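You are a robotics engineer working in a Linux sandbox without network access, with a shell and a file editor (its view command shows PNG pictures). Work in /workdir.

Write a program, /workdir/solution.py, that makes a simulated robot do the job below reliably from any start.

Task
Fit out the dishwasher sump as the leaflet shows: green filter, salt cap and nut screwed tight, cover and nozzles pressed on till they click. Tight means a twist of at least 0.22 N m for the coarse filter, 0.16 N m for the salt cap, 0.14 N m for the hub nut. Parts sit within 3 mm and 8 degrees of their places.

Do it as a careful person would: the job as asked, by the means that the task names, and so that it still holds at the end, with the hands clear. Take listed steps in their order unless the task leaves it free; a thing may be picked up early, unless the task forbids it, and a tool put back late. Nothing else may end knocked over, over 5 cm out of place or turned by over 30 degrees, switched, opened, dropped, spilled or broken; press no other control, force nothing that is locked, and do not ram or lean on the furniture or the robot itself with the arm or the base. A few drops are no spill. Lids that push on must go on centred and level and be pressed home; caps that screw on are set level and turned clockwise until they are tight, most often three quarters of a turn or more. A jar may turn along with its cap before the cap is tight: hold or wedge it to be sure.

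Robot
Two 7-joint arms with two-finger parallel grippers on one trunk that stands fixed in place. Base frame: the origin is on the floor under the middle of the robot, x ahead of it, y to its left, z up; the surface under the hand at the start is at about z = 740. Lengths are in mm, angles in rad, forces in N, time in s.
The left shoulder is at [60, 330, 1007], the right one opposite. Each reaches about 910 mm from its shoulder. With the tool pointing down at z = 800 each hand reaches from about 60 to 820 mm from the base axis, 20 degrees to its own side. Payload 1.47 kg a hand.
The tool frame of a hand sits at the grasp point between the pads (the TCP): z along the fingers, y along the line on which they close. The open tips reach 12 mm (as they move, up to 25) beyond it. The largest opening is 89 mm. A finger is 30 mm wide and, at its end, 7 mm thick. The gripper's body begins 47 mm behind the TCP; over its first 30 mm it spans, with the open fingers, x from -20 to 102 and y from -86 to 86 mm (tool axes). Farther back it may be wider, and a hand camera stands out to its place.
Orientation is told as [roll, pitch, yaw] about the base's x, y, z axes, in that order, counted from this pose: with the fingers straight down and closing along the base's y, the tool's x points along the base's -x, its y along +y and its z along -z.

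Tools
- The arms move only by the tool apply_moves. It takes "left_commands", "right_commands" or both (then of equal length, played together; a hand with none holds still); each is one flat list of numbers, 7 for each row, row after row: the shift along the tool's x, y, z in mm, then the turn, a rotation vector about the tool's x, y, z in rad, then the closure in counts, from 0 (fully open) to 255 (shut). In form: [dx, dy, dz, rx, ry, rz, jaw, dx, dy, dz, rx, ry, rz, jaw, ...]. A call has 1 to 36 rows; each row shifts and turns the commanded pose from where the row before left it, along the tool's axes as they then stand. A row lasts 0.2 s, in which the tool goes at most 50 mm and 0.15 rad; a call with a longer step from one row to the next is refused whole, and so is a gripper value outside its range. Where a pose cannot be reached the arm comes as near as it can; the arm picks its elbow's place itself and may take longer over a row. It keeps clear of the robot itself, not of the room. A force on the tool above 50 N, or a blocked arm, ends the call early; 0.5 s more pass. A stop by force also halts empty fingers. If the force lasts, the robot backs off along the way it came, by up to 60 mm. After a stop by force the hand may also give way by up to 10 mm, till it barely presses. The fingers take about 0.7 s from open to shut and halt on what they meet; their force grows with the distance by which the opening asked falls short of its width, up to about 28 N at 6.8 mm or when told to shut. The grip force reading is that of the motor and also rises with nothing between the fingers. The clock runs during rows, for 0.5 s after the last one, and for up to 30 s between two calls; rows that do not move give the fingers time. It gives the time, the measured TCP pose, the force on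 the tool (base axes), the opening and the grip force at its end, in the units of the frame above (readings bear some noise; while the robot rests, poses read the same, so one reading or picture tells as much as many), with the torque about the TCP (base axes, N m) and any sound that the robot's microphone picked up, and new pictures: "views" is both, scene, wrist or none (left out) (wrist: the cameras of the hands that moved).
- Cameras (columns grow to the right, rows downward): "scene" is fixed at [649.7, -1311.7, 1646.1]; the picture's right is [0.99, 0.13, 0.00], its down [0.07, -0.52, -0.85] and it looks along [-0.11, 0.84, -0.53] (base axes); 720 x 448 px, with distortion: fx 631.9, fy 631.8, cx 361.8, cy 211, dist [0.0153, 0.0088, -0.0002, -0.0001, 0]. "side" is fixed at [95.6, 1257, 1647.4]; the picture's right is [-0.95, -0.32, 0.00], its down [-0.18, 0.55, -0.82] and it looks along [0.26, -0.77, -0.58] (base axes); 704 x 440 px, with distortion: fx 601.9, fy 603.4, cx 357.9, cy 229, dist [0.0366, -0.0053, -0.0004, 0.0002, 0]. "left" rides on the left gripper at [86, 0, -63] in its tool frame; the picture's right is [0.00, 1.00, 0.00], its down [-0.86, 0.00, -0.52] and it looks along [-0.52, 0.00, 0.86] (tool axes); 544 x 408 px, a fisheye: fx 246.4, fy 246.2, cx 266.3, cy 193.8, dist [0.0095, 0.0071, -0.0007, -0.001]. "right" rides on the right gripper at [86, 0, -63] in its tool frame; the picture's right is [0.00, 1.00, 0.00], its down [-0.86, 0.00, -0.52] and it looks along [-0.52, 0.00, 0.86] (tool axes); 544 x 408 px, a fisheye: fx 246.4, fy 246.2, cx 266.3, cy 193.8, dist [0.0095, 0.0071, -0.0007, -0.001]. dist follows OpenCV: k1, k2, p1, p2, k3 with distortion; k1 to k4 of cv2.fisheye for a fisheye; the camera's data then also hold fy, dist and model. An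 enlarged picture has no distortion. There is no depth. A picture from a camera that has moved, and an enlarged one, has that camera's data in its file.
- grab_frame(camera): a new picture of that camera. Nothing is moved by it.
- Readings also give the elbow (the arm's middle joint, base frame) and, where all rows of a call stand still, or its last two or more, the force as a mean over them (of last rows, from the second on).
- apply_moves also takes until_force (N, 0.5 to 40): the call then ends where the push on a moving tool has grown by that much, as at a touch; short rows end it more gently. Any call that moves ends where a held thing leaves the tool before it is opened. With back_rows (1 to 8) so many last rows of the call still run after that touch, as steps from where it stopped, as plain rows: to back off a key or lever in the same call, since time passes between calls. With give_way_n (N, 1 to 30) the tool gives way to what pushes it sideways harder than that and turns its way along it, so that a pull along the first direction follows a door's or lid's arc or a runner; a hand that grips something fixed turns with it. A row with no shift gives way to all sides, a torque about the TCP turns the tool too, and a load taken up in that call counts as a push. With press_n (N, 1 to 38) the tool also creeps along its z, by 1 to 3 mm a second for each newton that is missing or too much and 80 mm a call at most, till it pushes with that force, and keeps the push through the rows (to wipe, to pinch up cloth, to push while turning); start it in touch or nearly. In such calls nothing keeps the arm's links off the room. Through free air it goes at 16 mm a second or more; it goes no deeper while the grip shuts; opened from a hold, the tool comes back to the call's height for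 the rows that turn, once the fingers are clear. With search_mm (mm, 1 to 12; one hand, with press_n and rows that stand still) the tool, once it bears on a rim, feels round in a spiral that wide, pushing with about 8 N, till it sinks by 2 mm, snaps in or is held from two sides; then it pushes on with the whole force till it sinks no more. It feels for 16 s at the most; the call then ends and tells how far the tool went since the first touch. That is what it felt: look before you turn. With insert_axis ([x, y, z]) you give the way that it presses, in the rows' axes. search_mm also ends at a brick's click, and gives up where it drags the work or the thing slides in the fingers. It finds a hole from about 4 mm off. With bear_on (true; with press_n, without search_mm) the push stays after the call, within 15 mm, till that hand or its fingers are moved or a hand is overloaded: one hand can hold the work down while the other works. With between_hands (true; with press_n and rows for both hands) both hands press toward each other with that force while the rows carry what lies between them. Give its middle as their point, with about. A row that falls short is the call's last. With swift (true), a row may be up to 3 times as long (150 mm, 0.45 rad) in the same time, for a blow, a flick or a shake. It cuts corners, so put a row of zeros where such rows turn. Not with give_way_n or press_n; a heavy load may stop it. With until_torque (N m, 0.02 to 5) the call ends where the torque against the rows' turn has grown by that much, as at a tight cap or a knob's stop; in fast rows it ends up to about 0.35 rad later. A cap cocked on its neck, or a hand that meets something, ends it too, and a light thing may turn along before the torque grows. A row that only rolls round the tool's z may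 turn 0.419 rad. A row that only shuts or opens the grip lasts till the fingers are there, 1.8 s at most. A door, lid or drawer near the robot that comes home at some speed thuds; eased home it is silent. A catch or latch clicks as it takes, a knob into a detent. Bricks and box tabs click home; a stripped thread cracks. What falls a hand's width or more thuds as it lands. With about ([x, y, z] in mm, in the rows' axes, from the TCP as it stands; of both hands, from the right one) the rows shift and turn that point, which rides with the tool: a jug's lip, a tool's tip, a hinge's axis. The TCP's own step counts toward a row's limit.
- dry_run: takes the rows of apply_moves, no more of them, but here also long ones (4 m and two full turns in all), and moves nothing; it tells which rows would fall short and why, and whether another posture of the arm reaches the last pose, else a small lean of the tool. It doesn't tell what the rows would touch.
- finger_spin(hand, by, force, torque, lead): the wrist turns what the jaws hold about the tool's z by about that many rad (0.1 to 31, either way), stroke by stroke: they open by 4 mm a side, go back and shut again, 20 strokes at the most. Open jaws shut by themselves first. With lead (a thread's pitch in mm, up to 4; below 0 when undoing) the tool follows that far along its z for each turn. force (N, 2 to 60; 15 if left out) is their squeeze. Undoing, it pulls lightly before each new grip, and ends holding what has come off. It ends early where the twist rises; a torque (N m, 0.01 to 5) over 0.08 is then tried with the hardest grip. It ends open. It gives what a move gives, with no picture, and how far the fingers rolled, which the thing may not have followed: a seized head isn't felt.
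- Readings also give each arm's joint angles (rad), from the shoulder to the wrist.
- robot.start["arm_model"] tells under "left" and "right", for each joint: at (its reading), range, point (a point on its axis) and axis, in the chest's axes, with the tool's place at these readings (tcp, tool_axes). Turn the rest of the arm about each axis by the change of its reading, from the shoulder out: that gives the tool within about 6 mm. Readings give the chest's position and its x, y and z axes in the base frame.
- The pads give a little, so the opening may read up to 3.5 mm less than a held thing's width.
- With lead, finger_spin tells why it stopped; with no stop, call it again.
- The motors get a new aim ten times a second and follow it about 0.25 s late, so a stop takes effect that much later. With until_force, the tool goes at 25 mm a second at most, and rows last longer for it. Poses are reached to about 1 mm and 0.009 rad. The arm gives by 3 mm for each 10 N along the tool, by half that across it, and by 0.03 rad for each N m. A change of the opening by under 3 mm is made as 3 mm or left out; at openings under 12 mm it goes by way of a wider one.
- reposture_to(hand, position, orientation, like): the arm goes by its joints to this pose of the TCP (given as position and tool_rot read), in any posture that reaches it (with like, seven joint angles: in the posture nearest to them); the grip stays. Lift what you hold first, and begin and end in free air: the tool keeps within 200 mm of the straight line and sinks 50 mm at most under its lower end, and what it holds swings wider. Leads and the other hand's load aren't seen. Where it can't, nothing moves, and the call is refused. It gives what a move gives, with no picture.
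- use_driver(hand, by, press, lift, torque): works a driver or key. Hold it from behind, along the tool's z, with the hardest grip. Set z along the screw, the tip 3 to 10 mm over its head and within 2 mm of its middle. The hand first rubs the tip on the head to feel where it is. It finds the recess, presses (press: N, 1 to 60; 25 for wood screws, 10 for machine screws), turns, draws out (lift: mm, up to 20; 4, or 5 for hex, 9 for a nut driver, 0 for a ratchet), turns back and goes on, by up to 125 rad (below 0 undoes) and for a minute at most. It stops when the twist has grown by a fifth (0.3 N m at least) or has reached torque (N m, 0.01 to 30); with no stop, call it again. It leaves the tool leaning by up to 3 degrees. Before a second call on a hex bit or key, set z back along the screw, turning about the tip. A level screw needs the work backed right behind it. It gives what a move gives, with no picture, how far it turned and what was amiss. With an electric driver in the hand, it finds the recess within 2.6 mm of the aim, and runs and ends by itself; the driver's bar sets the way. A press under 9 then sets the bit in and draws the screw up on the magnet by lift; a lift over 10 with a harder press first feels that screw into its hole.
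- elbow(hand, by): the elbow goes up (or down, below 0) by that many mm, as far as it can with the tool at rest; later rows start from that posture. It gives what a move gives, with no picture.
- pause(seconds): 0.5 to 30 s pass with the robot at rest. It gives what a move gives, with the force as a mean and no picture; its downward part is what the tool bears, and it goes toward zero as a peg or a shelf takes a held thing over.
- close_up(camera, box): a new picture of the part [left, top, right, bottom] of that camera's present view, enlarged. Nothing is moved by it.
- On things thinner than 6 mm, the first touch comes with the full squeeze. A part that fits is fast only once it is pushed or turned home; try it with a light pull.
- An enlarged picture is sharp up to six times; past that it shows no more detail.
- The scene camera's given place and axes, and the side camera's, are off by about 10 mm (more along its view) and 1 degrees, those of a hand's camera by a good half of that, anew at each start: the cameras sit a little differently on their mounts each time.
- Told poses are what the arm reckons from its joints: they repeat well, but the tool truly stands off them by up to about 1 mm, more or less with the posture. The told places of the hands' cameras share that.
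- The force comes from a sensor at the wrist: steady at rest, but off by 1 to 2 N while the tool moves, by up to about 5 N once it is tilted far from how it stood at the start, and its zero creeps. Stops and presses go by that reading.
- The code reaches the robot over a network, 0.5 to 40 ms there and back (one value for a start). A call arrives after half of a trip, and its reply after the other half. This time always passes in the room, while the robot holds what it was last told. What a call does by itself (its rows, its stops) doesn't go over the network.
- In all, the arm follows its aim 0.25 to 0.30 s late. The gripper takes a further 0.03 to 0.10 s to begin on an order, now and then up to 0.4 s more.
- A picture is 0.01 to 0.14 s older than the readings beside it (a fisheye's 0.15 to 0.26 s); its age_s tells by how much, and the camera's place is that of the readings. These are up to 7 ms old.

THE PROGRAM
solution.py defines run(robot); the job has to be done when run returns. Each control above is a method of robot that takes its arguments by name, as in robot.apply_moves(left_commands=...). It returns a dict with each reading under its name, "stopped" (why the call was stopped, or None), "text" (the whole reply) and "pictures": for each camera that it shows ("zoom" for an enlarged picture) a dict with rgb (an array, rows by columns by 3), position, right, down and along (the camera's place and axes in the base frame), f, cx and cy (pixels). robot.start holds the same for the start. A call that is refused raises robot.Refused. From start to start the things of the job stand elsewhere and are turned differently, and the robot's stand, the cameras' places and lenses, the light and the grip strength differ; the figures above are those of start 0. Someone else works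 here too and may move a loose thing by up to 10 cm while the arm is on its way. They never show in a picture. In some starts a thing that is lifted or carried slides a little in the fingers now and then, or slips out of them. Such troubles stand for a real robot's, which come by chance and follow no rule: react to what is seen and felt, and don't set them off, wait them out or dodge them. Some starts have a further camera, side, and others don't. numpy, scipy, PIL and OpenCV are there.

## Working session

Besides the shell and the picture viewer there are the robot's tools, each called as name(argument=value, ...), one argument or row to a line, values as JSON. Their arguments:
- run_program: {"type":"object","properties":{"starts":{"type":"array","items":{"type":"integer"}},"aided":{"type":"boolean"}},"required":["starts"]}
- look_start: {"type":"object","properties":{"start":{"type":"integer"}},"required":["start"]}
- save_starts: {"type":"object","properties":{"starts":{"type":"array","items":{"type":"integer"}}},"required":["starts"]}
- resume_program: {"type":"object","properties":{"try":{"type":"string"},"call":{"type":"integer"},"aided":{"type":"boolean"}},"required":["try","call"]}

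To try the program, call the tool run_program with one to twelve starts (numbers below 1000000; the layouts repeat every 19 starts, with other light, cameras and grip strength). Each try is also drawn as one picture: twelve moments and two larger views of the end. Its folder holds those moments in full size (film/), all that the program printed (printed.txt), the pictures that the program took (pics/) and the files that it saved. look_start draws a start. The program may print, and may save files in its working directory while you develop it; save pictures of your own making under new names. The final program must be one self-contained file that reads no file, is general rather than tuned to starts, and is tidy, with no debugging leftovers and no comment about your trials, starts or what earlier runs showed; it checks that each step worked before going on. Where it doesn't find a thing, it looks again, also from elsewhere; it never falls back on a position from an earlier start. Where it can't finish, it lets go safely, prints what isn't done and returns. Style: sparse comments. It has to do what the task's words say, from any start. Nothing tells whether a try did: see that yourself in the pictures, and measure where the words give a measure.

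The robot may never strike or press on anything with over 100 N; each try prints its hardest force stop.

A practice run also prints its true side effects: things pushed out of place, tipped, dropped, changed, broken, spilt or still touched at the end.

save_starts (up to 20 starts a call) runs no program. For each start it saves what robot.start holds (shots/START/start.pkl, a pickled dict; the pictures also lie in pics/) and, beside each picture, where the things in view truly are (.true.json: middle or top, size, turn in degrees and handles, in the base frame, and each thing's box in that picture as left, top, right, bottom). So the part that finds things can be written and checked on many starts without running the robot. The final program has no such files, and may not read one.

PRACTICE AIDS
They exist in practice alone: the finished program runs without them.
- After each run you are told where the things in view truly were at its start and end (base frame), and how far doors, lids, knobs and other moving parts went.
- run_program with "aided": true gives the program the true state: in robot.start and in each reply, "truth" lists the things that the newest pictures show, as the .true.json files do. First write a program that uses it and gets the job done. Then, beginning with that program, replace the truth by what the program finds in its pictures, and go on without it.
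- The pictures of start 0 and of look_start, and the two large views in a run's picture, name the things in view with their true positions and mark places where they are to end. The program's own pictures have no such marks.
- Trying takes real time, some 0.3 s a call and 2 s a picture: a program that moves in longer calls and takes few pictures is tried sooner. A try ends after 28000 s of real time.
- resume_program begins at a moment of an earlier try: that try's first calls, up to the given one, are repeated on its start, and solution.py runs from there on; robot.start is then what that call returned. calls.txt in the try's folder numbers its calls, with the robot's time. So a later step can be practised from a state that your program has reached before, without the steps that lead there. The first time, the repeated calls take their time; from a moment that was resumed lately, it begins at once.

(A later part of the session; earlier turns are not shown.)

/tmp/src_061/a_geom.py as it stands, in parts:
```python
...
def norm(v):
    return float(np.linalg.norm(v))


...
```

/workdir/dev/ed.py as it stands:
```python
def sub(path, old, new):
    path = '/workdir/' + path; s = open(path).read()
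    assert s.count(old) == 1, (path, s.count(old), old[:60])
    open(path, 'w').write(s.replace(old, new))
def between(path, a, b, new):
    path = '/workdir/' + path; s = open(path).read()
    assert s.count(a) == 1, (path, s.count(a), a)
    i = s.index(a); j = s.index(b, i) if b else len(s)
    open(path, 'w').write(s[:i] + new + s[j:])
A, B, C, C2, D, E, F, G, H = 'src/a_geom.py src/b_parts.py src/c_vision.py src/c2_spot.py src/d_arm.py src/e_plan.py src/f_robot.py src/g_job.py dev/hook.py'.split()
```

```bash
cd /workdir; cat src/f_robot.py
```

```text
# ---------------------------------------------------------------- getting about and looking round

class Cell:
    """The two hands and what they know of the table."""

    def __init__(self, robot):
        readings = dict(robot.start)
        self.hands = [Hand(robot, side, readings) for side in ("left", "right")]
        self.things, self.table, self.unknown, self.room = [], None, FURNITURE, TABLE
        self.dice, self.daring, self.upset, self.bumps = np.random.default_rng(0), 0.0, False, []

    def the(self, kind):
        return next((thing for thing in self.things if thing.kind is kind), None)

    def others(self, *things):
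        return [thing for thing in self.things if thing not in things and not thing.lost]

    def terrain(self, *without, besides=()):
        terrain = Terrain([*self.others(*without), *besides], np.maximum(self.unknown, self.room))
        for point in self.bumps:
            terrain.swell(point)
        return terrain

    def undercut(self, point, *without):
        """The terrain, undercut if the point lies on the table by the sump's rim."""
        sump, terrain = self.the(SUMP), self.terrain(*without)
        if sump not in self.others(*without) or (np.abs(sump.pose.local(point)) > [150, 115, 30]).any():
            return terrain
        low = [thing for thing in self.others(sump, *without) if not thing.base]
        return Undercut(terrain, Terrain([Thing(UNDERSIDE, sump.pose), *low], self.room))

    def nearest(self, point):
        return min(self.hands, key=lambda hand: norm(point - hand.shoulder))

    def arm_clear(self, hand, terrain, joints):
        """Which of these postures keep the arm off the things and off the robot itself."""
        limbs, other = hand.chain.limbs(joints), self.hands[hand is self.hands[0]]
        gripper = hand.chain.carry(joints, gripper_points(round(OPEN))[1][::8])
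        clear = terrain.gap(limbs, 50) > 50
        for points, post, room in ((limbs, other.shoulder, 215), (limbs, other.home.p, 180), (limbs, MAST, 115),
                                   (gripper, other.shoulder, 150), (gripper, hand.shoulder, 88), (gripper, MAST, 150)):
            clear &= np.linalg.norm((points - post)[..., :2], axis=-1).min(-1) > room
        return clear

    def rate(self, hand, terrain, stances):
        """Gives each stance its posture, and adds to its cost how cramped it is."""
        for stance in stances:
            stance.hand = hand
            stance.cost += stance.crowding(terrain) + self.daring * self.dice.random()
        free = [stance for stance in stances if stance.cost < np.inf]
        if free:
            joints = hand.postures([stance.tool for stance in free])
            leads = hand.chain.near([stance.tool + stance.lead for stance in free], joints)
            slack = np.minimum(hand.chain.slack(joints), hand.chain.slack(leads) + 0.05)
            fine = self.arm_clear(hand, terrain, np.nan_to_num(joints)) & self.arm_clear(hand, terrain, np.nan_to_num(leads))
            costs = 6 * np.maximum(0.35 - slack, 0) + 0.05 * np.abs(joints - hand.joints).sum(1)
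            costs += sum(4 * (np.abs(joints - posture).max(1) < 0.25) for posture in hand.shunned)
            for stance, posture, room, cost in zip(free, joints, slack, np.where(fine & (slack > 0.1), costs, np.inf)):
                stance.joints, stance.slack, stance.cost = posture, room, stance.cost + cost

    def choose(self, hand, terrain, stances, limit=np.inf):
        """The cheapest stance that the hand can take, or None."""
        stances, best = sorted(stances, key=lambda stance: stance.cost), None
        for first in range(0, len(stances), 36):
            batch = [stance for stance in stances[first:first + 36] if stance.cost < limit]
            self.rate(hand, terrain, batch)
            for stance in batch:
                if stance.cost < limit:
                    best, limit = stance, stance.cost
        return best

    def cross(self, hand, goal, joints):
        """Goes up, over and down to the goal, no higher than it must."""
        terrain, chain = self.terrain(hand.load), hand.chain
        fingers, body = gripper_points(round(hand.width))
        points = np.r_[fingers[::5], body, hand.hold.tool.local(hand.load.kind.shape.points[::3]) if hand.load else body[:0]]
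        for level in np.arange(min(hand.aim.p[2], goal.p[2]), 1200, 25):
            (start, first), (end, last) = hand.raised(hand.aim, hand.joints, level), hand.raised(goal, joints, level)
            stops = chain.stops(first, last)
            path = np.concatenate([np.linspace(a, b, 24) for a, b in zip([first] + stops, stops)])
            if terrain.gap(chain.carry(path, points), 15).min() > 16 and terrain.gap(chain.limbs(path), 50).min() > 50:
                if start is not hand.aim:
                    hand.go(hand.aim + min(30, start.p[2] - hand.aim.p[2]) * Z, start)
                with contextlib.suppress(Refusal):
                    hand.glide(end, last)
                    if end is not goal:
                        hand.go(goal + min(30, end.p[2] - goal.p[2]) * Z, goal, pace=30)
                    return
        raise Refusal(f"no free way was found for the {hand.side} hand")

    def park(self, hand):
        if norm(hand.aim.p - hand.home.p) > 20:
            self.cross(hand, hand.home, hand.chain.postures([hand.home])[0])

    def travel(self, hand, goal, joints):
        """Goes to the goal with the other hand out of the way. A posture that can't be got to is shunned from then on."""
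        self.park(self.hands[hand is self.hands[0]])
        hand.shunned.append(joints)
        try:
            self.cross(hand, goal, joints)
        except Refusal:
            self.cross(hand, hand.midway, hand.chain.postures([hand.midway])[0])
            self.cross(hand, goal, joints)
        hand.shunned.pop()

    def look(self, hand, point, radius, *subjects):
        """A picture in which all but the subjects count as standing in the way."""
        if hand.load:
            hand.load.put(hand.carried)
        blinds = [(thing.kind.shape, thing.pose) for thing in self.others(*subjects)
                  if thing.kind not in FIXTURES[1:] and norm(thing.centre - point) < thing.kind.shape.radius + radius + 80]
        return hand.look(point, radius, blinds)

    def go_see(self, hand, point, distance, wish, *subjects):
        """Goes to the vantage that `wish(tool, line of sight)` likes best."""
        hand.set_jaws(OPEN)
        around, stances = self.undercut(point, *subjects), []
        for tool, ray, lean, farther in vantages(hand, point, distance):
            hidden = around.gap(point - np.outer(np.arange(12, distance, 6), ray), 5) < 0
            stances.append(Stance(tool, OPEN, cost=wish(tool, ray) + lean + farther / 50 + 3 * hidden, lead=-12 * Z))
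        stance = self.choose(hand, self.terrain(), stances)
        if not stance:
            raise Setback(f"the {hand.side} hand found no place to look from")
        self.travel(hand, stance.tool, stance.joints)
        hand.rest()

    def visit(self, hand, point, radius, distance, wish, *subjects):
        self.go_see(hand, point, distance, wish, *subjects)
        return self.look(hand, point, radius, *subjects)

    def circle(self, hand, point, radius, distance, *subjects):
        """Two pictures from different sides."""
        first = self.visit(hand, point, radius, distance, lambda tool, ray: 0, *subjects)
        return [first, self.visit(hand, point, radius, distance, lambda tool, ray: unlike(ray, point - first.camera.p), *subjects)]

    def survey(self):
        views = []
        for hand in self.hands:
            for k, y in enumerate((520, 310, 105)):
                for x in (330, 520, 700)[::(-1) ** k]:
                    point = np.array([x, y * hand.outward, TABLE])
                    views.append(self.visit(hand, point, 175, 450, lambda tool, ray: 6 * abs(angle(ray, -Z) - 0.15), *self.things))
            hand.lens.table = table_tone(views[-9:])
        return Atlas(views)

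    def spot(self, atlas, kind, floor, x, y, yaw, tilts):
        """A first fit to pictures from afar: (pose, score)."""
        views = facing(atlas.views, np.array([x, y, floor]), 1 if kind is SUMP else 3)
        known = doubt((30, 30, 8 if kind is SUMP else 2), (0.01, 0.01, 0.3)) if kind in FIXTURES else doubt((5, 5, 3), 0.3)
        return best_fit(kind, rest_poses(kind, x, y, yaw, floor, tilts), views, known, 1.0)

    def free_cells(self, things):
        return self.table & (Terrain(things).plain[::CELL, ::CELL] < TABLE + 1)

    def find_fixture(self, atlas, kind):
        allowed = ndimage.binary_erosion(self.free_cells([] if kind is SUMP else self.others()), iterations=28)
        if kind is LEAFLET:
            allowed = np.outer(atlas.xs > self.the(SUMP).centre[0] + 150, np.ones(len(atlas.ys), bool))
        places = [place for place in atlas.places(kind, TABLE, allowed, 3) if place[0] > 0.3]
        if not places:
            raise Setback(f"the {kind.name} was not seen")
        if kind is LEAFLET:
            return resting(kind.shape, 0, places[0][3], *places[0][1:3], TABLE)
        fits = [(likeness, *self.spot(atlas, kind, TABLE, *place, [0])) for likeness, *place in places if likeness > 0.6 * places[0][0]]
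        pose = max(fits, key=lambda each: 0.3 * each[0] + each[2])[1]
        return Pose([*pose.p[:2], TABLE], turn(pose.yaw * Z))

    def find_parts(self, atlas):
        """Gives the likeliest places to the parts, each place to one: first those that a fit bears out, then the rest."""
        wanted, fixtures = collections.Counter(STEPS), Terrain(self.things)
        allowed = self.free_cells([self.the(SUMP), self.the(LEAFLET)])
        places = [(*place, kind) for kind in wanted for place in atlas.places(kind, TABLE + BOARD, allowed, wanted[kind] + 15)]
        places.sort(key=lambda place: -place[0] - place[4].shape.radius / 300)
        for least, (likeness, x, y, yaw, kind) in itertools.product((LIKELY, 0), places):
            point = np.array([x, y, TABLE])
            if wanted[kind] and Terrain(thing for thing in self.things if thing.kind in STEPS).height(point, 5) == TABLE:
                pose, score = self.spot(atlas, kind, float(fixtures.height(point)), x, y, yaw, kind.tilts[:1])
                if score > least:
                    wanted[kind] -= 1
                    self.things.append(Thing(kind, pose))
        for kind in wanted.elements():
            self.things.append(Thing(kind, Pose(self.the(SUMP).centre)))
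            self.things[-1].lost = True

    def calibrate(self, hand):
        """Finds how the hand's camera sits by looking at the sump from all round, and levels the hand's readings."""
        sump, views = self.the(SUMP), []
        point = sump.pose([0, 0, DECK + 10])

        def fresh(tool, ray):
            nearest = min((norm(turn_of(tool.R @ view.tool.R.T)) for view in views), default=2)
            leaning = min((angle(tool.axis, view.tool.axis) for view in views), default=1)
            return 2 * max(0, 1.1 - nearest) + 12 * max(0, 0.3 - leaning)

        for _ in range(6):
            views.append(self.visit(hand, point, 150, 280, fresh, sump))
        level, lens = doubt((30, 30, 5), (0.003, 0.003, 0.2)), hand.lens
        for start in (0 * Z, 10 * Z, -10 * Z, 8 * X, -8 * X, 8 * Y, -8 * Y):
            lens.mount = lens.told @ Pose(start)
            pose, _ = fit(SUMP.shape, sump.pose, views, np.geomspace(14, 5, 11), level, None, lens)
            pose, agreement = fit(SUMP.shape, pose, views, np.geomspace(4, 0.4, 11), level, Pose(pose.p, turn(pose.yaw * Z)), lens)
            if agreement > 0.48:
                break
        else:
            lens.mount = lens.told
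            raise Setback(f"the {hand.side} camera did not make out the sump")
        shift = (TABLE - pose.p[2]) * Z if hand is self.hands[0] else sump.pose.p - pose.p
        hand.offset, hand.aim = hand.offset + shift, hand.aim + shift
        sump.put(Pose(pose.p + shift, turn(pose.yaw * Z)))

    def settle(self, part, views):
        """Refits a part with what it rests on taken into account."""
        kind, pose, terrain = part.kind, part.pose, self.undercut(part.centre, part)
        tilt = min(kind.tilts, key=lambda tilt: abs(tilt - part.tilt))
        if abs(tilt - part.tilt) < 0.12:
            level = pose.turned(swing(pose.axis, turn(bearing(pose.axis) * Z) @ turn(tilt * Y) @ Z), part.centre)
            points = level(kind.shape.points)
            sunk = terrain.gap(points, 0)
            if abs(sunk) < 2.5 and np.ptp(terrain.height(points[points[:, 2] < points[:, 2].min() + 3], 1)) < 1 or (
                    abs(sunk) < 2.5 and abs(tilt - part.tilt) < 0.03):
                sway = (0.003, 0.003, 0.3)
                part.put(fit(kind.shape, level + -sunk * Z, views, FINE, doubt((5, 5, 0.3), sway))[0])

    def study(self, hand, part):
        """Pins down how a part lies, from near by. False if it isn't where it was thought to be."""
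        kind, radius = part.kind, part.kind.shape.radius
        for _ in range(2):
            point = part.centre
            views = self.circle(hand, point, radius + 18, 145 + 1.1 * radius, part)
            pose, score = pin_down(kind, part.pose, views, float(self.undercut(point, part).height(point)))
            twins = [other for other in self.others(part) if other.kind is kind and norm(other.centre - pose(kind.shape.centre)) < 12]
            if score < LIKELY or twins:
                return False
            part.put(right_way_round(kind.shape, pose, views) if kind in HOLLOW else pose)
            if norm(part.centre - point) < 18:
                break
        self.settle(part, views)
        return True

    def search(self, part):
        """Looks for a part round its last place, and then all over the table."""
        kind, last = part.kind, part.centre
        for wide in (False, True):
            part.lost = True
            atlas = self.survey() if wide else Atlas(self.circle(self.nearest(last), last, 170, 330, part))
            loose = [thing for thing in self.others() if thing.kind in STEPS and not thing.base]
            free = self.free_cells([self.the(LEAFLET)] + [thing for thing in loose if thing.kind is kind or not wide])
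            ground, fits = self.terrain(*loose), []
            for floor in {BOARD, DECK, max(DECK, kind.seat[2])}:
                allowed = free & (np.abs(ground.plain[::CELL, ::CELL] - TABLE - floor) < 10)
                for likeness, x, y, yaw in atlas.places(kind, TABLE + floor, allowed, 12 if wide and floor == BOARD else 3):
                    if likeness > 0.25:
                        fits.append(self.spot(atlas, kind, float(ground.height(np.array([x, y, 0]))), x, y, yaw, kind.tilts))
            for pose, score in sorted(fits, key=lambda each: -each[1])[:3 if wide else 1]:
                part.put(pose)
                if score > SEEN and self.study(self.nearest(part.centre), part):
                    for other in self.others(part):
                        other.lost = other.kind in STEPS and not other.base and norm(other.centre - part.centre) < 12
                    return
        part.place, part.lost = Pose(last), True
        raise Setback(f"the {kind.name} was not found")
```

```bash
cd /workdir; cat src/c2_spot.py src/e_plan.py
```

```text
# ---------------------------------------------------------------- finding things

CORNER, EXTENT, CELL = np.array([120, -800]), np.array([880, 1600]), 2


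class Atlas:
    """Top views of the table, put together from many pictures."""

    def __init__(self, views):
        self.views, self.layers = views, []
        self.xs, self.ys = (np.arange(low, low + size, CELL) for low, size in zip(CORNER, EXTENT))
        for view in views:
            rgb = cv2.GaussianBlur(view.rgb, (0, 0), 1.0)
            pixels = np.stack(np.meshgrid(*(np.arange(4, n, 8) for n in view.size)), -1)
            flat = pixels.reshape(-1, 2)
            weight = np.maximum(-view.rays(flat)[:, 2], 0) ** 6 * view.shows(view.at_height(flat, TABLE))
            weight = cv2.resize(weight.reshape(pixels.shape[:2]), rgb.shape[1::-1])
            weight *= np.interp(np.median(rgb, axis=2), [240, 252], [1, 0.1])
            self.layers.append((rgb, weight.astype(np.float32), view.shares))

    def table(self):
        """The cells of the table's top, whose ends are taken from its front half."""
        mint = ndimage.binary_opening(self.level("mint", TABLE)[0] > 0.5, iterations=8)
        rows, table = np.flatnonzero(mint.sum(1) > 60), np.zeros_like(mint)
        if len(rows):
            columns = np.flatnonzero(mint[rows[0]:rows[0] + 175].sum(0) > 12)
            table[rows[0]:rows[-1], columns[0]:columns[-1]] = True
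        return table

    def level(self, colour, z):
        """For each cell at the height z: how surely it has this colour, and its edge as (cos, sin) of twice its angle."""
        size = (len(self.ys), len(self.xs))
        sums, weights = np.zeros((3, *size[::-1]), np.float32), 0.003
        for view, (rgb, weight, shares) in zip(self.views, self.layers):
            plane = np.c_[CELL * Y, CELL * X, [self.xs[0], self.ys[0], z] - view.camera.p]
            warp = np.array([[view.f, 0, view.centre[0]], [0, view.f, view.centre[1]], [0, 0, 1]]) @ view.camera.R.T @ plane
            layers = 16 * np.sqrt(rgb + np.float32(8)), weight, shares.get(colour, shares["mint"]) / np.float32(255)
            tones, weight, share = (cv2.warpPerspective(layer, warp, size, flags=cv2.INTER_LINEAR | cv2.WARP_INVERSE_MAP)
                                    for layer in layers)
            ahead = warp[2, 0] * np.arange(size[0]) + warp[2, 1] * np.arange(size[1])[:, None] + warp[2, 2] > 0
            weight = cv2.erode(weight, None) * ahead
            gx, gy = cv2.Sobel(tones, -1, 0, 1) / 8, cv2.Sobel(tones, -1, 1, 0) / 8
            xx, yy, xy = (gx * gx).sum(2), (gy * gy).sum(2), (gx * gy).sum(2)
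            if colour == "print":
                share = (1 - share) * (0.6 + (xx + yy) / (xx + yy + 30))
            sums += weight * np.array([share, (xx - yy) / (xx + yy + 30), 2 * xy / (xx + yy + 30)])
            weights = weights + weight
        return sums / weights

    def places(self, kind, floor, allowed, count):
        """Where colour and edges are most like the kind seen from above: (likeness, x, y, yaw)."""
        shape = Shape(kind.shape.solids, kind.shape.rims, step=1)
        rest = resting(shape, kind.tilts[0], 0, 0, 0, 0)
        span = CELL * np.arange(-int(shape.radius / CELL) - 6, int(shape.radius / CELL) + 7)
        relief = shape.relief(rest, span, span)
        height, body = np.median(relief[relief > 0]), relief > 0
        fringe = ndimage.binary_dilation(body, iterations=4) & ~ndimage.binary_dilation(body)
        points, tangents = shape.edges(rest.local(1e4 * Z + X))
        points, tangents = rest(points), tangents @ rest.R.T
        kept = np.abs(points[:, 2] - height) < 10
        if kind is LEAFLET:
            fringe[span > -30], kept = False, kept & (points[:, 0] < -49)
        doubled = 2 * np.arctan2(tangents[kept, 0], -tangents[kept, 1])
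        kernels = [body / body.sum() - fringe / fringe.sum()] + [
            np.histogram2d(*points[kept, :2].T, 2 * [np.r_[span, span[-1] + CELL] - CELL / 2], weights=part)[0] / kept.sum()
            for part in (np.cos(doubled), np.sin(doubled))]
        share, cos, sin = self.level(kind.colour, floor + height)
        yaws = np.arange(-0.8, 0.8, 0.03) if kind is LEAFLET else np.arange(0, np.pi, min(0.1, 6 / shape.radius))
        best, turned, found = np.full_like(share, -1), np.zeros_like(share), []
        for yaw in yaws if shape.radius > 60 else [0.0]:
            spin = cv2.getRotationMatrix2D(((len(span) - 1) / 2,) * 2, np.degrees(yaw), 1)
            blob, u, v = (cv2.warpAffine(kernel.astype(np.float32), spin, kernel.shape) for kernel in kernels)
            c, s = np.cos(2 * yaw), np.sin(2 * yaw)
            likeness = cv2.filter2D(share, -1, blob) + cv2.filter2D(cos, -1, c * u - s * v) + cv2.filter2D(sin, -1, s * u + c * v)
            better = allowed & (likeness > best)
            best[better], turned[better] = likeness[better], yaw
        for _ in range(count):
            i, j = np.unravel_index(best.argmax(), best.shape)
            found.append((float(best[i, j]), self.xs[i], self.ys[j], float(turned[i, j])))
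            best[np.hypot(self.xs[:, None] - self.xs[i], self.ys - self.ys[j]) < 0.8 * shape.radius] = -1
        return found


def resting(shape, tilt, yaw, x, y, floor):
    """The pose in which a shape leans toward yaw by tilt, with its middle over (x, y) and its foot on the floor."""
    R = turn(yaw * Z) @ turn(tilt * Y)
    return Pose([*([x, y] - (R @ shape.centre)[:2]), floor - min(0, (shape.points @ R[2]).min())], R)


def rest_poses(kind, x, y, yaw, floor, tilts):
    """First guesses for a thing at this place: level or propped on an edge, and in its other ways of lying."""
    if kind in FIXTURES:
        return [resting(kind.shape, 0, yaw + half, x, y, floor) for half in (0, np.pi)[:1 if kind is LEAFLET else 2]]
    spins = [yaw] if kind.shape.radius > 60 else np.arange(0, TAU / kind.folds - 0.1, 0.36) if kind.folds else [0.0]
    prop, poses = min(0.3, 6 / kind.shape.radius), []
    for tilt in tilts:
        for lean, way in ([(tilt, way) for way in np.arange(10) * TAU / 10] if 0 < tilt < 3 else
                          [(tilt, 0)] + [(tilt + prop, way) for way in np.arange(4) * TAU / 4]):
            poses += [resting(kind.shape, lean, way, x, y, floor).spun(spin - way * bool(kind.folds)) for spin in spins]
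    return poses


def best_fit(kind, poses, views, known, finest):
    """Fits from each first guess roughly, and from the best of them finely: (pose, score)."""
    def scored(pose, views, spreads):
        pose, agreement = fit(kind.shape, pose, views, spreads, known)
        overlap = np.mean([view.overlap(kind, pose) for view in views]) if kind in STEPS else 1
        return pose, agreement * min(1, overlap / 0.22) + 0.5 * overlap

    spreads = (10, 8, 6, 5, 4, 3, 2, 1.5) if kind is SUMP else (4, 3, 2, 1.5)
    rough = sorted((scored(pose, views[:2], spreads) for pose in poses), key=lambda each: -each[1])
    return max((scored(pose, views, np.geomspace(2, finest, 7)) for pose, _ in rough[:3]), key=lambda each: each[1])


def centred(kind, pose, views):
    """The pose slid along the floor till its outline lies over the pixels of the kind's colour."""
    for _ in range(2):
        shifts = [(share / (share.sum() + 1) - inside / (inside.sum() + 1)) @ points
                  for points, inside, share in (view.screen(kind, pose) for view in views)]
        pose = pose + np.mean(shifts, 0) * [1, 1, 0]
    return pose


def pin_down(kind, pose, views, floor):
    """Fits a part that rests near this pose, however it lies: (pose, score)."""
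    def near(tilts):
        return rest_poses(kind, *best(kind.shape.centre)[:2], pose.yaw, floor, tilts)

    def guesses():
        for tilts in (kind.tilts[:1], kind.tilts[1:], kind.tilts[:1]):
            yield [pose] + near(tilts)
        if len(kind.tilts) > 1 and (score < 0.7 or abs(angle(best.axis, Z) - kind.tilts[0]) > 0.4):
            yield [centred(kind, each, views) for each in near(kind.tilts)]
            spins = np.arange(0, TAU / kind.folds, 0.36) if kind.folds else [0]
            yield [best.turned(turn((a + half) * Z), best(kind.shape.centre)).spun(spin)
                   for a, half, spin in itertools.product((0, 0.2, -0.2), (0, np.pi), spins)]

    best, score = pose, 0
    for poses in guesses():
        best, score = max((best, score), best_fit(kind, poses, views, doubt(10, 0.5), 0.3), key=lambda each: each[1])
        if score > SURE:
            break
    return best, score


def right_way_round(shape, pose, views):
    """The pose as it is, or else end for end if that explains more of the edges in the views."""
    fits = [fit(shape, each, views, (3, 2) + FINE, doubt(5, 0.2))
            for each in (pose, pose.turned(turn(np.pi * pose.R[:, 0]), pose(shape.centre)))]
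    own, other = ((agreement - SEEN) * sum(len(view.edges(shape, each)[0]) for view in views) for each, agreement in fits)
    return fits[1][0] if other > max(1.1 * own, 0) else pose


def facing(views, point, count):
    """The views that show the point from most nearly above."""
    showing = [view for view in views if view.shows(point[None])[0]]
    return sorted(showing or views, key=lambda view: unit(point - view.camera.p)[2])[:count]


# ---------------------------------------------------------------- planning

class Thing:
    """A thing in the room. Once it is fitted, it rides on its base."""

    def __init__(self, kind, pose):
        self.kind, self.place, self.base, self.drawn = kind, pose, None, None
        self.lost = self.fast = False

    @property
    def pose(self):
        return self.base.pose @ self.place if self.base else self.place

    def put(self, pose, base=None):
        self.place, self.base, self.lost = base.pose.inv() @ pose if base else pose, base, False

    @property
    def centre(self):
        return self.pose(self.kind.shape.centre)

    @property
    def tilt(self):
        return angle(self.pose.axis, Z)

    def relief(self):
        corners = self.pose(self.kind.shape.corners)
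        if self.drawn is None or np.abs(corners - self.drawn[0]).max() > 0.7:
            low = np.clip(corners.min(0)[:2] - CORNER, 0, EXTENT - 1).astype(int)
            high = np.clip(corners.max(0)[:2] - CORNER + 2, 1, EXTENT).astype(int)
            heights = self.kind.shape.relief(self.pose, *(np.arange(a, b) for a, b in zip(CORNER + low, CORNER + high)))
            self.drawn = corners, np.s_[low[0]:high[0], low[1]:high[1]], heights
        return self.drawn[1:]


class Terrain:
    """The height of things seen from above, on a grid of 1 mm."""

    def __init__(self, things, floor=TABLE):
        self.plain = np.full(EXTENT, floor, np.float32)
        for thing in things:
            cells, heights = thing.relief()
            self.plain[cells] = np.maximum(self.plain[cells], heights)
        self.grown = {0: self.plain}

    def swell(self, point):
        """Widens everything near the point by 1 mm."""
        i, j = np.clip(point[:2] - CORNER, 40, EXTENT - 40).astype(int)
        cells = np.s_[i - 40:i + 40, j - 40:j + 40]
        self.plain[cells] = cv2.dilate(self.plain[cells], None)

    def height(self, points, margin=0):
        if margin not in self.grown:
            half = round(0.42 * margin + 0.1)
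            square = cv2.dilate(self.plain, np.ones((2 * half + 1,) * 2, np.uint8))
            self.grown[margin] = cv2.dilate(square, cv2.getStructuringElement(cv2.MORPH_CROSS, (3, 3)), iterations=margin - half)
        cells = np.clip(np.rint(points[..., :2] - CORNER), 0, EXTENT - 1).astype(int)
        return self.grown[margin][cells[..., 0], cells[..., 1]]

    def gap(self, points, margin):
        """How far the points stay above everything within `margin` of them."""
        return (points[..., 2] - self.height(points, margin)).min(-1)


class Undercut(Terrain):
    """A terrain that leaves the room under the sump's deck free: there, only the `low` one counts."""

    def __init__(self, high, low):
        self.high, self.low = high, low

    def height(self, points, margin=0):
        return np.where(points[..., 2] < TABLE + DECK - 12 - margin, self.low.height(points, margin), self.high.height(points, margin))


class Stance:
    """A pose of the tool, reached from `lead` away, with the jaws at `width` and opening by `gape`.

    `leeway` is how far the fingertips may seem to dip into what is under them.
    """

    def __init__(self, tool, width, gape=0.0, cost=0.0, lead=0 * Z, leeway=0.3):
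        self.tool, self.width, self.gape, self.cost, self.lead, self.leeway = tool, width, gape, cost, lead, leeway
        self.hold, self.part, self.hand, self.joints, self.slack, self.agreement = None, None, None, None, 0.0, 0.0

    def on(self, part, cost=0.0, lead=0 * Z):
        """This hold, given in a part's frame, with the part at that pose."""
        stance = Stance(part @ self.tool, self.width, self.gape, self.cost + cost, lead, self.leeway)
        stance.hold, stance.part = self, part
        return stance

    def dearer(self, cost):
        stance = copy.copy(self)
        stance.cost += cost
        return stance

    def sidelong(self, terrain, undercut, load):
        """This stance, reached from the side and left that way with the load's points, out from under the deck; or None."""
        stance = self.dearer(3)
        stance.lead = 10 * Z - 45 * unit(self.tool.axis * [1, 1, 0])
        points = np.r_[self.nets()[0], load]
        if self.tool.axis[2] > -0.96 and terrain.gap(points + stance.lead, 3) > 0 and undercut.gap(points + stance.lead / 2, 1) > 0:
            return stance if stance.crowding(undercut) < np.inf else None

    def nets(self):
        both = [gripper_points(round(min(width, OPEN))) for width in {self.width, self.width + self.gape}]
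        return [self.tool(np.concatenate(net)) for net in zip(*both)]

    def crowding(self, terrain):
        """0 in free air, more beside things, and infinite where the gripper would touch them."""
        fingers, body = self.nets()
        for lead in (0 * Z, self.lead) if self.lead.any() else (0 * Z,):
            if terrain.gap(fingers + lead, 1) < -self.leeway or terrain.gap(body + lead, 5) < 2:
                return np.inf
        return 1.0 * (terrain.gap(fingers, 5) < -0.3) + 1.0 * (terrain.gap(body, 15) < 8)


def pinch(width, point, R, offset, depth):
    """The tool pose that has the point between the pads, `depth` behind the tips and `offset` off their middle."""
    return Pose(point - R @ [offset, 0, reach(width) - depth], R)


def upright_holds(kind, leans):
    """Ways to take a standing part from above, in its own frame."""
    if kind in NOZZLES:
        return [Stance(pinch(18, 13.5 * Z, tool_down(np.pi, 1.5), -12.5, 5.9), 18, gape, cost) for gape, cost in ((12, 0), (6, 1))]
    width, tips = kind.grip
    sites = {PLATE: [(44, np.pi / 2, width, 0)],
             SPRAY_ARM: [(0, 0, width, 0), (45, 0, 41, 1.5), (75, 0, 36.7, 3)]}.get(kind, [(0, 0, width, 0)])
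    holds = []
    for (x, yaw, width, cost), lean, offset, gape, flip in itertools.product(sites, leans, (0, 7, -7), (14, 7), (1, -1)):
        rise = (PAD + offset * np.sign(lean)) * abs(np.sin(lean))
        if rise < (kind.height - tips - 2) / 2 and (flip > 0 or x):
            tool = pinch(width, np.array([flip * x, 0, tips + rise]), tool_down(yaw, lean), offset, 0)
            holds.append(Stance(tool, width, gape, cost + 8 * abs(lean) + abs(offset) / 7 + 1.2 * (gape < 14)))
    return sorted(holds, key=lambda hold: hold.cost)


def lying_holds(kind, tilt):
    """Ways to take a part that leans toward its x by `tilt`: across its waist, or a nozzle by its ends."""
    width, height = kind.waist
    holds = []
    for side, lean, offset, depth, gape in itertools.product((0, np.pi), np.arange(-6, 7) * 0.175, (0, 6, -6, 11, -11),
                                                             (7.5, 5.5, 4), (12, 6)):
        cost = 2 * abs(lean) + abs(offset) / 8 + (7.5 - depth) / 2 + (gape < 12)
        R = turn(-tilt * Y) @ tool_down(side, lean)
        holds.append(Stance(pinch(width, height * Z, R, offset, depth), width, gape, cost))
        if kind in NOZZLES and abs(tilt - np.pi / 2) < 0.15:
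            R = turn(-np.pi / 2 * Y) @ tool_down(side + np.pi / 2, lean)
            holds.append(Stance(pinch(22, 11 * Z, R, offset, depth), 22, gape, cost + 1))
    return [hold for hold in holds if girth(kind, hold) < hold.width + 3]


def girth(kind, hold):
    """How wide the part is where the pads close on it."""
    x, y, z = hold.tool.local(kind.shape.points).T
    return 2 * np.abs(y[(np.abs(x) < PAD + 1.5) & (z < reach(hold.width))]).max(initial=0)


def landing(kind, hold):
    """How to let go of a held part over a flat floor, so that it rests in its usual way or else in another.

    Gives (cost, its pose over the origin), or None.
    """
    points, found = np.concatenate([net[::3] for net in hold.nets()]), []
    for (rank, tilt), sign, slant in itertools.product(enumerate(kind.tilts[:3]), (1, -1), (0, 0.15, -0.15, 0.3, -0.3, 0.42, -0.42)):
        pose = resting(kind.shape, sign * tilt + slant, 0, 0, 0, 0)
        drop = max(0.0, 1 - pose(points)[:, 2].min())
        if drop < 6 and (pose @ hold.tool).axis[2] < -0.4:
            found.append((10 * rank + 8 * abs(slant) + 0.4 * drop, pose + drop * Z))
    return min(found, key=lambda each: each[0], default=None)


def lies(pose):
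    return abs(pose.axis[2]) < 0.76


def turns_of(kind, pose, count=24):
    """The poses that a grip can't tell from this one. A lying part's x points down."""
    if lies(pose):
        return [Pose(pose.p, turn(bearing(pose.axis) * Z) @ turn(angle(pose.axis, Z) * Y))]
    return [pose.spun(a) for a in np.linspace(0, TAU, 2 if kind.folds == 2 else count, endpoint=False)]


def vantages(hand, point, distance):
    """Ways for the hand's camera to see the point: (tool pose, line of sight, lean, mm farther off than asked)."""
    outward = bearing(point - hand.shoulder)
    leans = [0 * Z, -0.6 * heading(outward + np.pi / 2)] + [0.33 * heading(outward + k * np.pi / 2) for k in range(4)]
    for lean, yaw, farther in itertools.product(leans, outward + np.arange(12) * TAU / 12, (0, 60, 140)):
        R = turn(lean) @ tool_down(yaw)
        ray = R @ turn(-0.1 * Y) @ hand.lens.mount.axis
        yield Pose(point - (distance + farther) * ray - R @ hand.lens.mount.p, R), ray, norm(lean), farther


def unlike(ray, other):
    """The cost of a line of sight that is too near another one."""
    return 12 * max(0, 0.7 - angle(ray, other))
```

```bash
cd /workdir; cat > /tmp/e1.py <<'EOF'
from ed import *
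sub(F, """            for pose, score in sorted(fits, key=lambda each: -each[1])[:3 if wide else 1]:
""", """            twins = [thing.centre for thing in loose if thing.kind is kind]
            fits.sort(key=lambda each: any(norm(each[0](kind.shape.centre) - twin) < 20 for twin in twins) - each[1])
            for pose, score in fits[:3 if wide else 2]:
""")
EOF
./py /tmp/e1.py; cat dev/hook.py; cat mk.sh; ./mk.sh
```

```text
# ---- development logging (not part of the final program)
import pickle, sys, os, time, json, traceback
np.set_printoptions(precision=2, suppress=True, linewidth=220)
KINDS = {k.name: k for k in FIXTURES + STEPS}
SHAPE_NAME = {id(k.shape): k.name for k in FIXTURES + STEPS}; SHAPE_NAME[id(SOCKET)] = 'socket'
DEV = dict(calls=0, pics=0, views=[], fits=[], t0=time.process_time(), rd={})
def log(*a):
    with open('log.txt', 'a') as f: print('%4d %6.1f' % (DEV['calls'], DEV['rd'].get('time', 0)), *a, file=f)
def ps(p): return '%s tilt %.1f>%.0f yaw %.1f' % (p.p, np.degrees(angle(p.axis, Z)), np.degrees(bearing(p.axis)), np.degrees(p.yaw))
def raw(p): return p.p.copy(), p.R.copy()
class Proxy:
    def __init__(s, robot): s.r = robot; s.start = robot.start; s.Refused = robot.Refused
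    def __getattr__(s, name):
        def f(**kw):
            DEV['calls'] += 1
            try: r = getattr(s.r, name)(**kw)
            except s.r.Refused as e:
                log('   REFUSED', name, e, np.array(DEV['rd'].get(str(kw.get('hand')) + '_joint angles', 0)), np.array(kw.get('like', 0)), np.array(kw.get('position', 0))); raise
            if name == 'close_up': return r
            DEV['rd'] = r
            side = kw.get('hand') or ('left' if 'left_commands' in kw else 'right' if 'right_commands' in kw else None)
            extra = [l for l in r['text'].split('\n') if not l.startswith(('time', 'head pan', 'left_', 'right_', 'chest', 'left joints', 'right joints'))]
            if side:
                opt = {k: (round(v, 2) if isinstance(v, float) else v) for k, v in kw.items() if k in ('until_force', 'until_torque', 'press_n', 'search_mm')}
                log('      .', side[0], name[:5], len(kw.get(side + '_commands', [])) // 7, opt or '', np.array(r[side + '_position']), 'F', np.array(r[side + '_ft_force']),
                    'Tz', r[side + '_torque'][2], 'w', r[side + '_gripper_width'], ' / '.join(extra)[:200])
            elif extra: log('      .', name, ' / '.join(extra)[:200])
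            return r
        return f
_look = Hand.look
def _look2(self, centre, radius, blinds=()):
    v = _look(self, centre, radius, blinds); v.n = len(DEV['views'])
    cv2.imwrite('v%03d.jpg' % v.n, v.rgb[:, :, ::-1], [cv2.IMWRITE_JPEG_QUALITY, 97, cv2.IMWRITE_JPEG_SAMPLING_FACTOR, cv2.IMWRITE_JPEG_SAMPLING_FACTOR_444])
    DEV['views'].append(dict(side=self.side, f=v.f, centre=v.centre, tool=raw(v.tool), mount=raw(self.lens.mount), told=raw(self.lens.told), width=self.width, call=DEV['calls'],
                             by=[f.name for f in traceback.extract_stack()[-6:-1]], blinds=[(SHAPE_NAME[id(s)], raw(p)) for s, p in blinds]))
    return v
Hand.look = _look2
def note_fit(by, name, start, pose, score, views):
    DEV['fits'].append(dict(by=by, name=name, start=raw(start), pose=raw(pose), score=score, views=[v.n for v in views], call=DEV['calls']))
    c = KINDS[name].shape.centre if name in KINDS else 0 * Z
    log('    fit#%d' % (len(DEV['fits']) - 1), by, name, 'v', [v.n for v in views], 'score %.2f' % score, ps(pose), 'moved', pose(c) - start(c), np.degrees(turn_of(pose.R @ start.R.T)))
_fit = fit
def fit(shape, pose, views, *a, **k):
    r = _fit(shape, pose, views, *a, **k); by = sys._getframe(1).f_code.co_name
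    if by in ('<genexpr>', '<listcomp>'): by = sys._getframe(2).f_code.co_name
    if by not in ('scored',) and (by != 'sight_arm' or r[1] > 0.3): note_fit(by, SHAPE_NAME[id(shape)], pose, r[0], r[1], views)
    return r
_best_fit = best_fit
def best_fit(kind, poses, views, *a):
    r = _best_fit(kind, poses, views, *a); note_fit(sys._getframe(1).f_code.co_name, kind.name, poses[0], r[0], r[1], views); return r
def show(x):
    if isinstance(x, Thing): return x.kind.name
    if isinstance(x, Hand): return x.side
    if isinstance(x, Kind): return x.name
    if isinstance(x, Pose): return ps(x)
    if isinstance(x, Stance): return '<%s cost %.1f %s w %.0f+%.0f q %s>' % (x.hand and x.hand.side, x.cost, ps(Pose(x.tool.p, x.tool.R @ DOWN.T)), x.width, x.gape, x.joints)
    if isinstance(x, tuple): return ' '.join(show(y) for y in x)
    if isinstance(x, (bool, np.bool_, float)) or x is None: return str(x)
    return ''
def trace(name):
    f = getattr(Job, name)
    def g(self, *a, **k):
        log('>', name, show(a)); t = time.process_time()
        try: r = f(self, *a, **k)
        except Setback as e:
            log('  ! SETBACK in', name, e); raise
        if r is not None or time.process_time() - t > 3: log('<', name, show(r), 'cpu %.1f' % (time.process_time() - t))
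        return r
    setattr(Job, name, g)
for _n in 'look_on_place survey find_fixture find_parts calibrate study search settings detour pick put_down insert plug inspect screw turn_arm dislodge drag bring_out withdraw regain press_home unload'.split(): trace(_n)
_sink = Hand.sink
def _sink2(self, seat, force, *a):
    c = self.clicks; _sink(self, seat, force, *a); log('    sink', force, 'N: at %+.1f' % (self.pose.p[2] - seat), 'felt', self.felt, 'CLICK' * (self.clicks > c))
Hand.sink = _sink2
def dump(job):
    T = job.things
    state = dict(call=DEV['calls'], table=job.table, room=job.room, things=[(t.kind.name, raw(t.place), T.index(t.base) if t.base else None, t.lost) for t in T], fast=[t.fast for t in T],
                 hands=[(raw(h.lens.told), raw(h.lens.mount), h.offset, h.jaw) for h in job.hands])
    DEV.setdefault('states', []).append(state)
    flush()
def flush():
    pickle.dump({k: DEV.get(k) for k in ('views', 'fits', 'states', 'start')}, open('dev.pkl', 'wb'))
_do = Job.do
def _do2(self, kind):
    dump(self); log('=====', kind.name, 'cpu %.0f' % (time.process_time() - DEV['t0']))
    if len(DEV['states']) > CONFIG.get('steps', 99): raise Setback('dev stop')
    if kind.name in CONFIG.get('upend', {}):
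        part = min((t for t in self.things if t.kind is kind and not t.base), key=lambda t: t.lost); saved = kind.tilts
        goal = CONFIG['upend'][kind.name]; goal = goal[DROP['rng'].integers(len(goal))]
        for tilt in [np.degrees(saved[1])] + [goal] * (goal > 100):
            try:
                if not self.study(self.nearest(part.centre), part): self.search(part)
                kind.tilts = np.radians([tilt]); ok = self.shift(part); log('  UPEND', kind.name, tilt, ok, ps(part.pose))
            except Setback as e: log('  UPEND failed', e); kind.tilts = saved; self.withdraw()
            kind.tilts = saved
        print('UPENDED', kind.name, round(np.degrees(part.tilt))); part.place = Pose([*part.centre[:2], TABLE]); part.lost = True
    _do(self, kind)
Job.do = _do2
_glide = Hand.glide
DROP = dict(rng=np.random.default_rng(), seen=set())
def _glide2(self, goal, joints):
    part = self.load
    if part and id(part) not in DROP['seen'] and CONFIG.get('drop'):
        DROP['seen'].add(id(part))
        if DROP['rng'].random() < CONFIG['drop'] * (0.5 if part.kind in NOZZLES else 1) and part.kind.name in CONFIG.get('only', KINDS):
            stops = self.chain.stops(self.joints, joints)
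            path = np.concatenate([np.linspace(a, b, 24) for a, b in zip([self.joints] + stops, stops)])
            f = CONFIG.get('from', 0) + (1 - CONFIG.get('from', 0)) * DROP['rng'].random(); q = path[int(f * len(path))]
            p, R = self.chain.forward(np.array([q]))[:2]
            _glide(self, Pose(p[0], R[0]), q)
            self.load = None; self.set_jaws(self.hold.width + 12); self.rest(0.6); self.load = part
            log('  DROPPED', part.kind.name, 'f %.2f' % f, ps(self.carried)); print('DROPPED', part.kind.name, self.carried.p.round())
            self.set_jaws(0)
    _glide(self, goal, joints)
Hand.glide = _glide2
def probe(self, part, label):
    keep = part.place, part.base, part.lost
    if not part.base: part.place = self.seats(part, 1)[0]
    seats = Job.seats
    if part.base: here = part.pose; Job.seats = lambda self, p, n: [here]
    n = len(DEV['fits'])
    try: self.look_on_place(part); log('  PROBE', label, part.kind.name, 'fit', len(DEV['fits']) - 1, '%.2f' % DEV['fits'][-1]['score'])
    except Setback as e: log('  PROBE failed', e)
    Job.seats = seats
    part.place, part.base, part.lost = keep
_fit_part, _inspect = Job.fit_part, Job.inspect
PROBED = set()
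def _fit_part2(self, part):
    if CONFIG.get('probe') and (part.kind, 0) not in PROBED and not part.base:
        PROBED.add((part.kind, 0)); probe(self, Thing(part.kind, Pose()), 'absent')
    return _fit_part(self, part)
def _inspect2(self, part, play):
    if CONFIG.get('probe') and (part.kind, 1) not in PROBED:
        PROBED.add((part.kind, 1)); probe(self, part, 'present')
    return _inspect(self, part, play)
Job.fit_part, Job.inspect = _fit_part2, _inspect2
_bear = Hand.bear
def _bear2(self, force, *a, **k):
    part = self.load
    if part and CONFIG.get('late') and part.kind.name in CONFIG.get('only', KINDS):
        if id(part) not in DROP:
            DROP[id(part)] = DROP['rng'].integers(int(part.kind.entry / 2.5) + 3) if DROP['rng'].random() < CONFIG['late'] * (0.5 if part.kind in NOZZLES else 1) else -1
        DROP[id(part)] -= 1
        if DROP[id(part)] == -1:
            self.load = None; self.set_jaws(self.hold.width + 8); self.rest(0.6)
            log('  DROPPED', part.kind.name, ps(self.carried)); print('DROPPED', part.kind.name, self.carried.p.round())
            self.move(self.aim + 45 * Z, 10); self.load = part; self.set_jaws(0)
    return _bear(self, force, *a, **k)
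Hand.bear = _bear2
CONFIG = json.load(open('/workdir/dev/config.json'))
_run = run
def run(robot):
    robot = Proxy(robot)
    if 'resume' in CONFIG and robot.start.get('time', 0) > 1:
        old = pickle.load(open('/workdir/runs/%s/dev.pkl' % CONFIG['resume'][0], 'rb'))
        state = [s for s in old['states'] if s['call'] == CONFIG['resume'][1]][0]
        now = robot.start; robot.start = old['start']; DEV['calls'] = state['call']
        init = Job.__init__
        def init2(self, robot):
            init(self, robot); self.hands[0].readings.update(now); self.table = state['table']; self.room = state['room']; self.unknown = TABLE
            self.things = [Thing(KINDS[n], Pose(*p)) for n, p, _, _ in state['things']]
            for t, (_, _, b, lost) in zip(self.things, state['things']): t.base, t.lost = None if b is None else self.things[b], lost
            for t, f in zip(self.things, state['fast']): t.fast = f
            for h, (told, mount, offset, jaw) in zip(self.hands, state['hands']):
                h.lens.told, h.lens.mount, h.offset, h.jaw = Pose(*told), Pose(*mount), offset, jaw; h.aim = h.pose
                h.lens.table = table_tone([type('V', (), dict(rgb=cv2.imread('/workdir/runs/%s/v%03d.jpg' % (CONFIG['resume'][0], n))[:, :, ::-1])) for n, m in enumerate(old['views'][:18]) if m['side'] == h.side])
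            for n, p in CONFIG.get('put', {}).items(): self.the(KINDS[n]).put(Pose(p))
            self.skip = sum(t.base is not None for t in self.things)
        Job.__init__ = init2; Job.get_bearings = lambda self: None
        def do3(self, kind):
            self.skip -= 1
            if self.skip < 0: _do2(self, kind)
        Job.do = do3
    DEV['start'] = robot.start
    try: _run(robot)
    except Exception:
        log(traceback.format_exc()); print(traceback.format_exc()[-1500:])
    finally:
        flush(); log('END cpu %.0f' % (time.process_time() - DEV['t0']))
#!/bin/sh
# mk.sh [final] : builds solution.py
cd /workdir
F="src/a_geom.py src/b_parts.py src/c_vision.py src/c2_spot.py src/d_arm.py src/e_plan.py src/f_robot.py src/g_job.py"
if [ "$1" = final ]; then ./build.sh $F; else ./build.sh $F dev/hook.py; fi
2237 solution.py
```

resume_program(
  try="066_start184",
  call=1076,
)

```text
start 184: the program ran to its end; ended at 2120 s after 532 calls; force stops 0; side effects: none; picture: runs/068_start184/film.png
truly, at the start (base frame, mm): dishwasher sump middle [600.0, -16.0, 805.0], turned 14.0 degrees; pump impeller middle [465.0, 155.0, 750.0], turned 134.0 degrees; check valve middle [665.0, 307.0, 762.0], turned 123.0 degrees; sieve plate middle [754.0, 490.0, 759.0], turned 28.0 degrees; fine filter middle [604.0, 534.0, 774.0], turned 160.0 degrees; bearing ring middle [610.0, -305.0, 757.0], turned -90.0 degrees; spare spray arm middle [547.0, -459.0, 754.0], turned 166.0 degrees; pump cover middle [641.0, 179.0, 752.0], turned 52.0 degrees; coarse filter middle [613.0, 373.0, 778.0], turned -92.0 degrees; salt cap middle [482.0, 390.0, 757.0], turned -124.0 degrees; hub nut middle [697.0, -225.0, 756.0], turned 109.0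 degrees; orange nozzle middle [624.0, -256.0, 757.0], turned -25.0 degrees; teal nozzle middle [483.0, -189.0, 757.0], turned -155.0 degrees; teal nozzle middle [519.0, -362.0, 757.0], turned 50.0 degrees; teal nozzle middle [637.0, -365.0, 757.0], turned 137.0 degrees; teal nozzle middle [428.0, 40.0, 749.0], turned 83.0 degrees
truly, at the end (base frame, mm): dishwasher sump middle [599.0, -16.0, 805.0], turned 14.0 degrees; check valve middle [699.0, -34.0, 804.0], turned 109.0 degrees; sieve plate middle [549.0, -42.0, 809.0], turned 14.0 degrees; fine filter middle [549.0, -42.0, 784.0], turned 65.0 degrees; spare spray arm middle [584.0, 42.0, 853.0], turned -166.0 degrees; pump cover middle [645.0, -48.0, 813.0], turned 34.0 degrees; coarse filter middle [549.0, -42.0, 804.0], turned 14.0 degrees; salt cap middle [665.0, 57.0, 809.0], turned 31.0 degrees; hub nut middle [584.0, 42.0, 870.0], turned -40.0 degrees; orange nozzle middle [453.0, 9.0, 863.0], turned -114.0 degrees; teal nozzle middle [637.0, 56.0, 863.0], turned -71.0 degrees; teal nozzle middle [492.0, 19.0, 863.0], turned -135.0 degrees; teal nozzle middle [675.0, 66.0, 864.0], turned -46.0 degrees; teal nozzle middle [531.0, 29.0, 863.0], turned -110.0 degrees; orange nozzle middle [714.0, 76.0, 863.0], turned 51.0 degrees
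```

```bash
cd /workdir; cat runs/068_start184/printed.txt; grep -v "       \. [rl] " runs/068_start184/log.txt | cut -c1-150 | sed -n 10,40p; echo '{"late":0.45}' > dev/config.json
```

```text
1006 1515.4 < study False cpu 3.2
1006 1515.4 > search teal nozzle
1013 1525.6     fit#5 spot teal nozzle v [2] score 0.85 [464.68   4.77 738.94] tilt 60.9>-91 yaw -87.5 moved [ 8.49 17.15 -4.71] [-21.72 -23.99 -88.57
1013 1525.6     fit#6 spot teal nozzle v [2] score 0.85 [467.8 -10.7 747.6] tilt 44.3>-118 yaw -84.4 moved [-1.83  2.52  6.48] [-30.05 -50.44 -99.22]
1013 1525.6     fit#7 spot teal nozzle v [2] score 1.04 [ 432.89 -143.25  755.1 ] tilt 31.6>-68 yaw -33.1 moved [-2.91 -2.59 15.47] [ -8.95 -64.36 -45
1013 1525.6 > study right teal nozzle
1022 1540.4     fit#8 pin_down teal nozzle v [4, 5] score 1.15 [453.87  -2.16 749.37] tilt 89.8>-22 yaw -24.4 moved [-0.44 -1.49  5.11] [24.63 18.37 6
1022 1540.4     fit#9 settle teal nozzle v [4, 5] score 0.72 [453.86  -2.16 749.38] tilt 90.0>-22 yaw -34.5 moved [-0.01  0.    0.39] [-0.01 -0.03  0.
1022 1540.4 < study True cpu 1.3
1022 1540.4 < search None cpu 3.5
1022 1540.4 > settings  teal nozzle
1022 1540.4 < settings  cpu 0.4
1022 1540.4 > dislodge teal nozzle 
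1022 1540.4 > detour teal nozzle 
1022 1540.4 > turn_arm -1.432206964982782 0.2
1022 1540.4 > regain 
1028 1553.6     fit#10 regain sump v [6, 7] score 0.37 [595.42  -3.43 739.78] tilt 0.0>-136 yaw 14.7 moved [-0.46  0.02 -0.01] [ 0.03 -0.03  0.29]
1028 1553.6     fit#11 sight_arm spray arm v [6, 7] score 0.47 [583.76  43.22 844.24] tilt 1.3>-77 yaw -165.3 moved [ 0.57  0.04 -0.54] [ 1.3   0.31 -
1036 1570.2 > regain 
1043 1580.7     fit#12 regain sump v [8, 9] score 0.37 [595.64  -3.54 740.06] tilt 0.0>-163 yaw 14.7 moved [ 0.16 -0.12  0.28] [ 0.01 -0.03  0.02]
1043 1580.7     fit#13 sight_arm spray arm v [8, 9] score 0.48 [583.16  43.16 844.84] tilt 0.7>87 yaw 154.7 moved [-0.27  0.38 -0.22] [-0.7   0.04  0.
1043 1580.7     fit#14 sight_arm spray arm v [8, 9] score 0.37 [582.93  42.91 845.14] tilt 1.1>41 yaw 155.6 moved [-0.38  0.12  0.08] [-0.75  0.83 -2.
1051 1596.1 > regain 
1058 1606.6     fit#15 regain sump v [10, 11] score 0.43 [595.64  -3.48 739.76] tilt 0.0>165 yaw 14.7 moved [-0.06  0.07 -0.3 ] [-0.01 -0.04 -0.05]
1058 1606.6     fit#16 sight_arm spray arm v [10, 11] score 0.47 [583.67  43.93 844.4 ] tilt 0.9>35 yaw 114.9 moved [ 0.31  1.06 -0.36] [-0.53  0.76  
1058 1606.6 < turn_arm None cpu 5.2
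1058 1606.6 > detour teal nozzle 
1058 1606.6 < detour <right cost 9.9 [456.89  -9.31 767.62] tilt 60.2>-168 yaw -167.9 w 18+12 q [ 0.35  0.46  0.5   2.43 -2.36  0.96  2.72]> <right co
1058 1606.6 > pick teal nozzle <right cost 9.9 [456.89  -9.31 767.62] tilt 60.2>-168 yaw -167.9 w 18+12 q [ 0.35  0.46  0.5   2.43 -2.36  0.96  2.72]>
1065 1622.4     fit#17 pick teal nozzle v [12] score 0.79 [454.06  -2.18 749.48] tilt 90.0>-21 yaw -31.7 moved [0.25 0.12 0.1 ] [-0.  -0.   0.8]
1067 1625.3 > put_down right <right cost 3.8 [ 560.   -507.17  768.24] tilt 60.1>-90 yaw -90.0 w 18+12 q [-0.67  1.01  0.    1.3   0.75  1.63 -2.52]>
```

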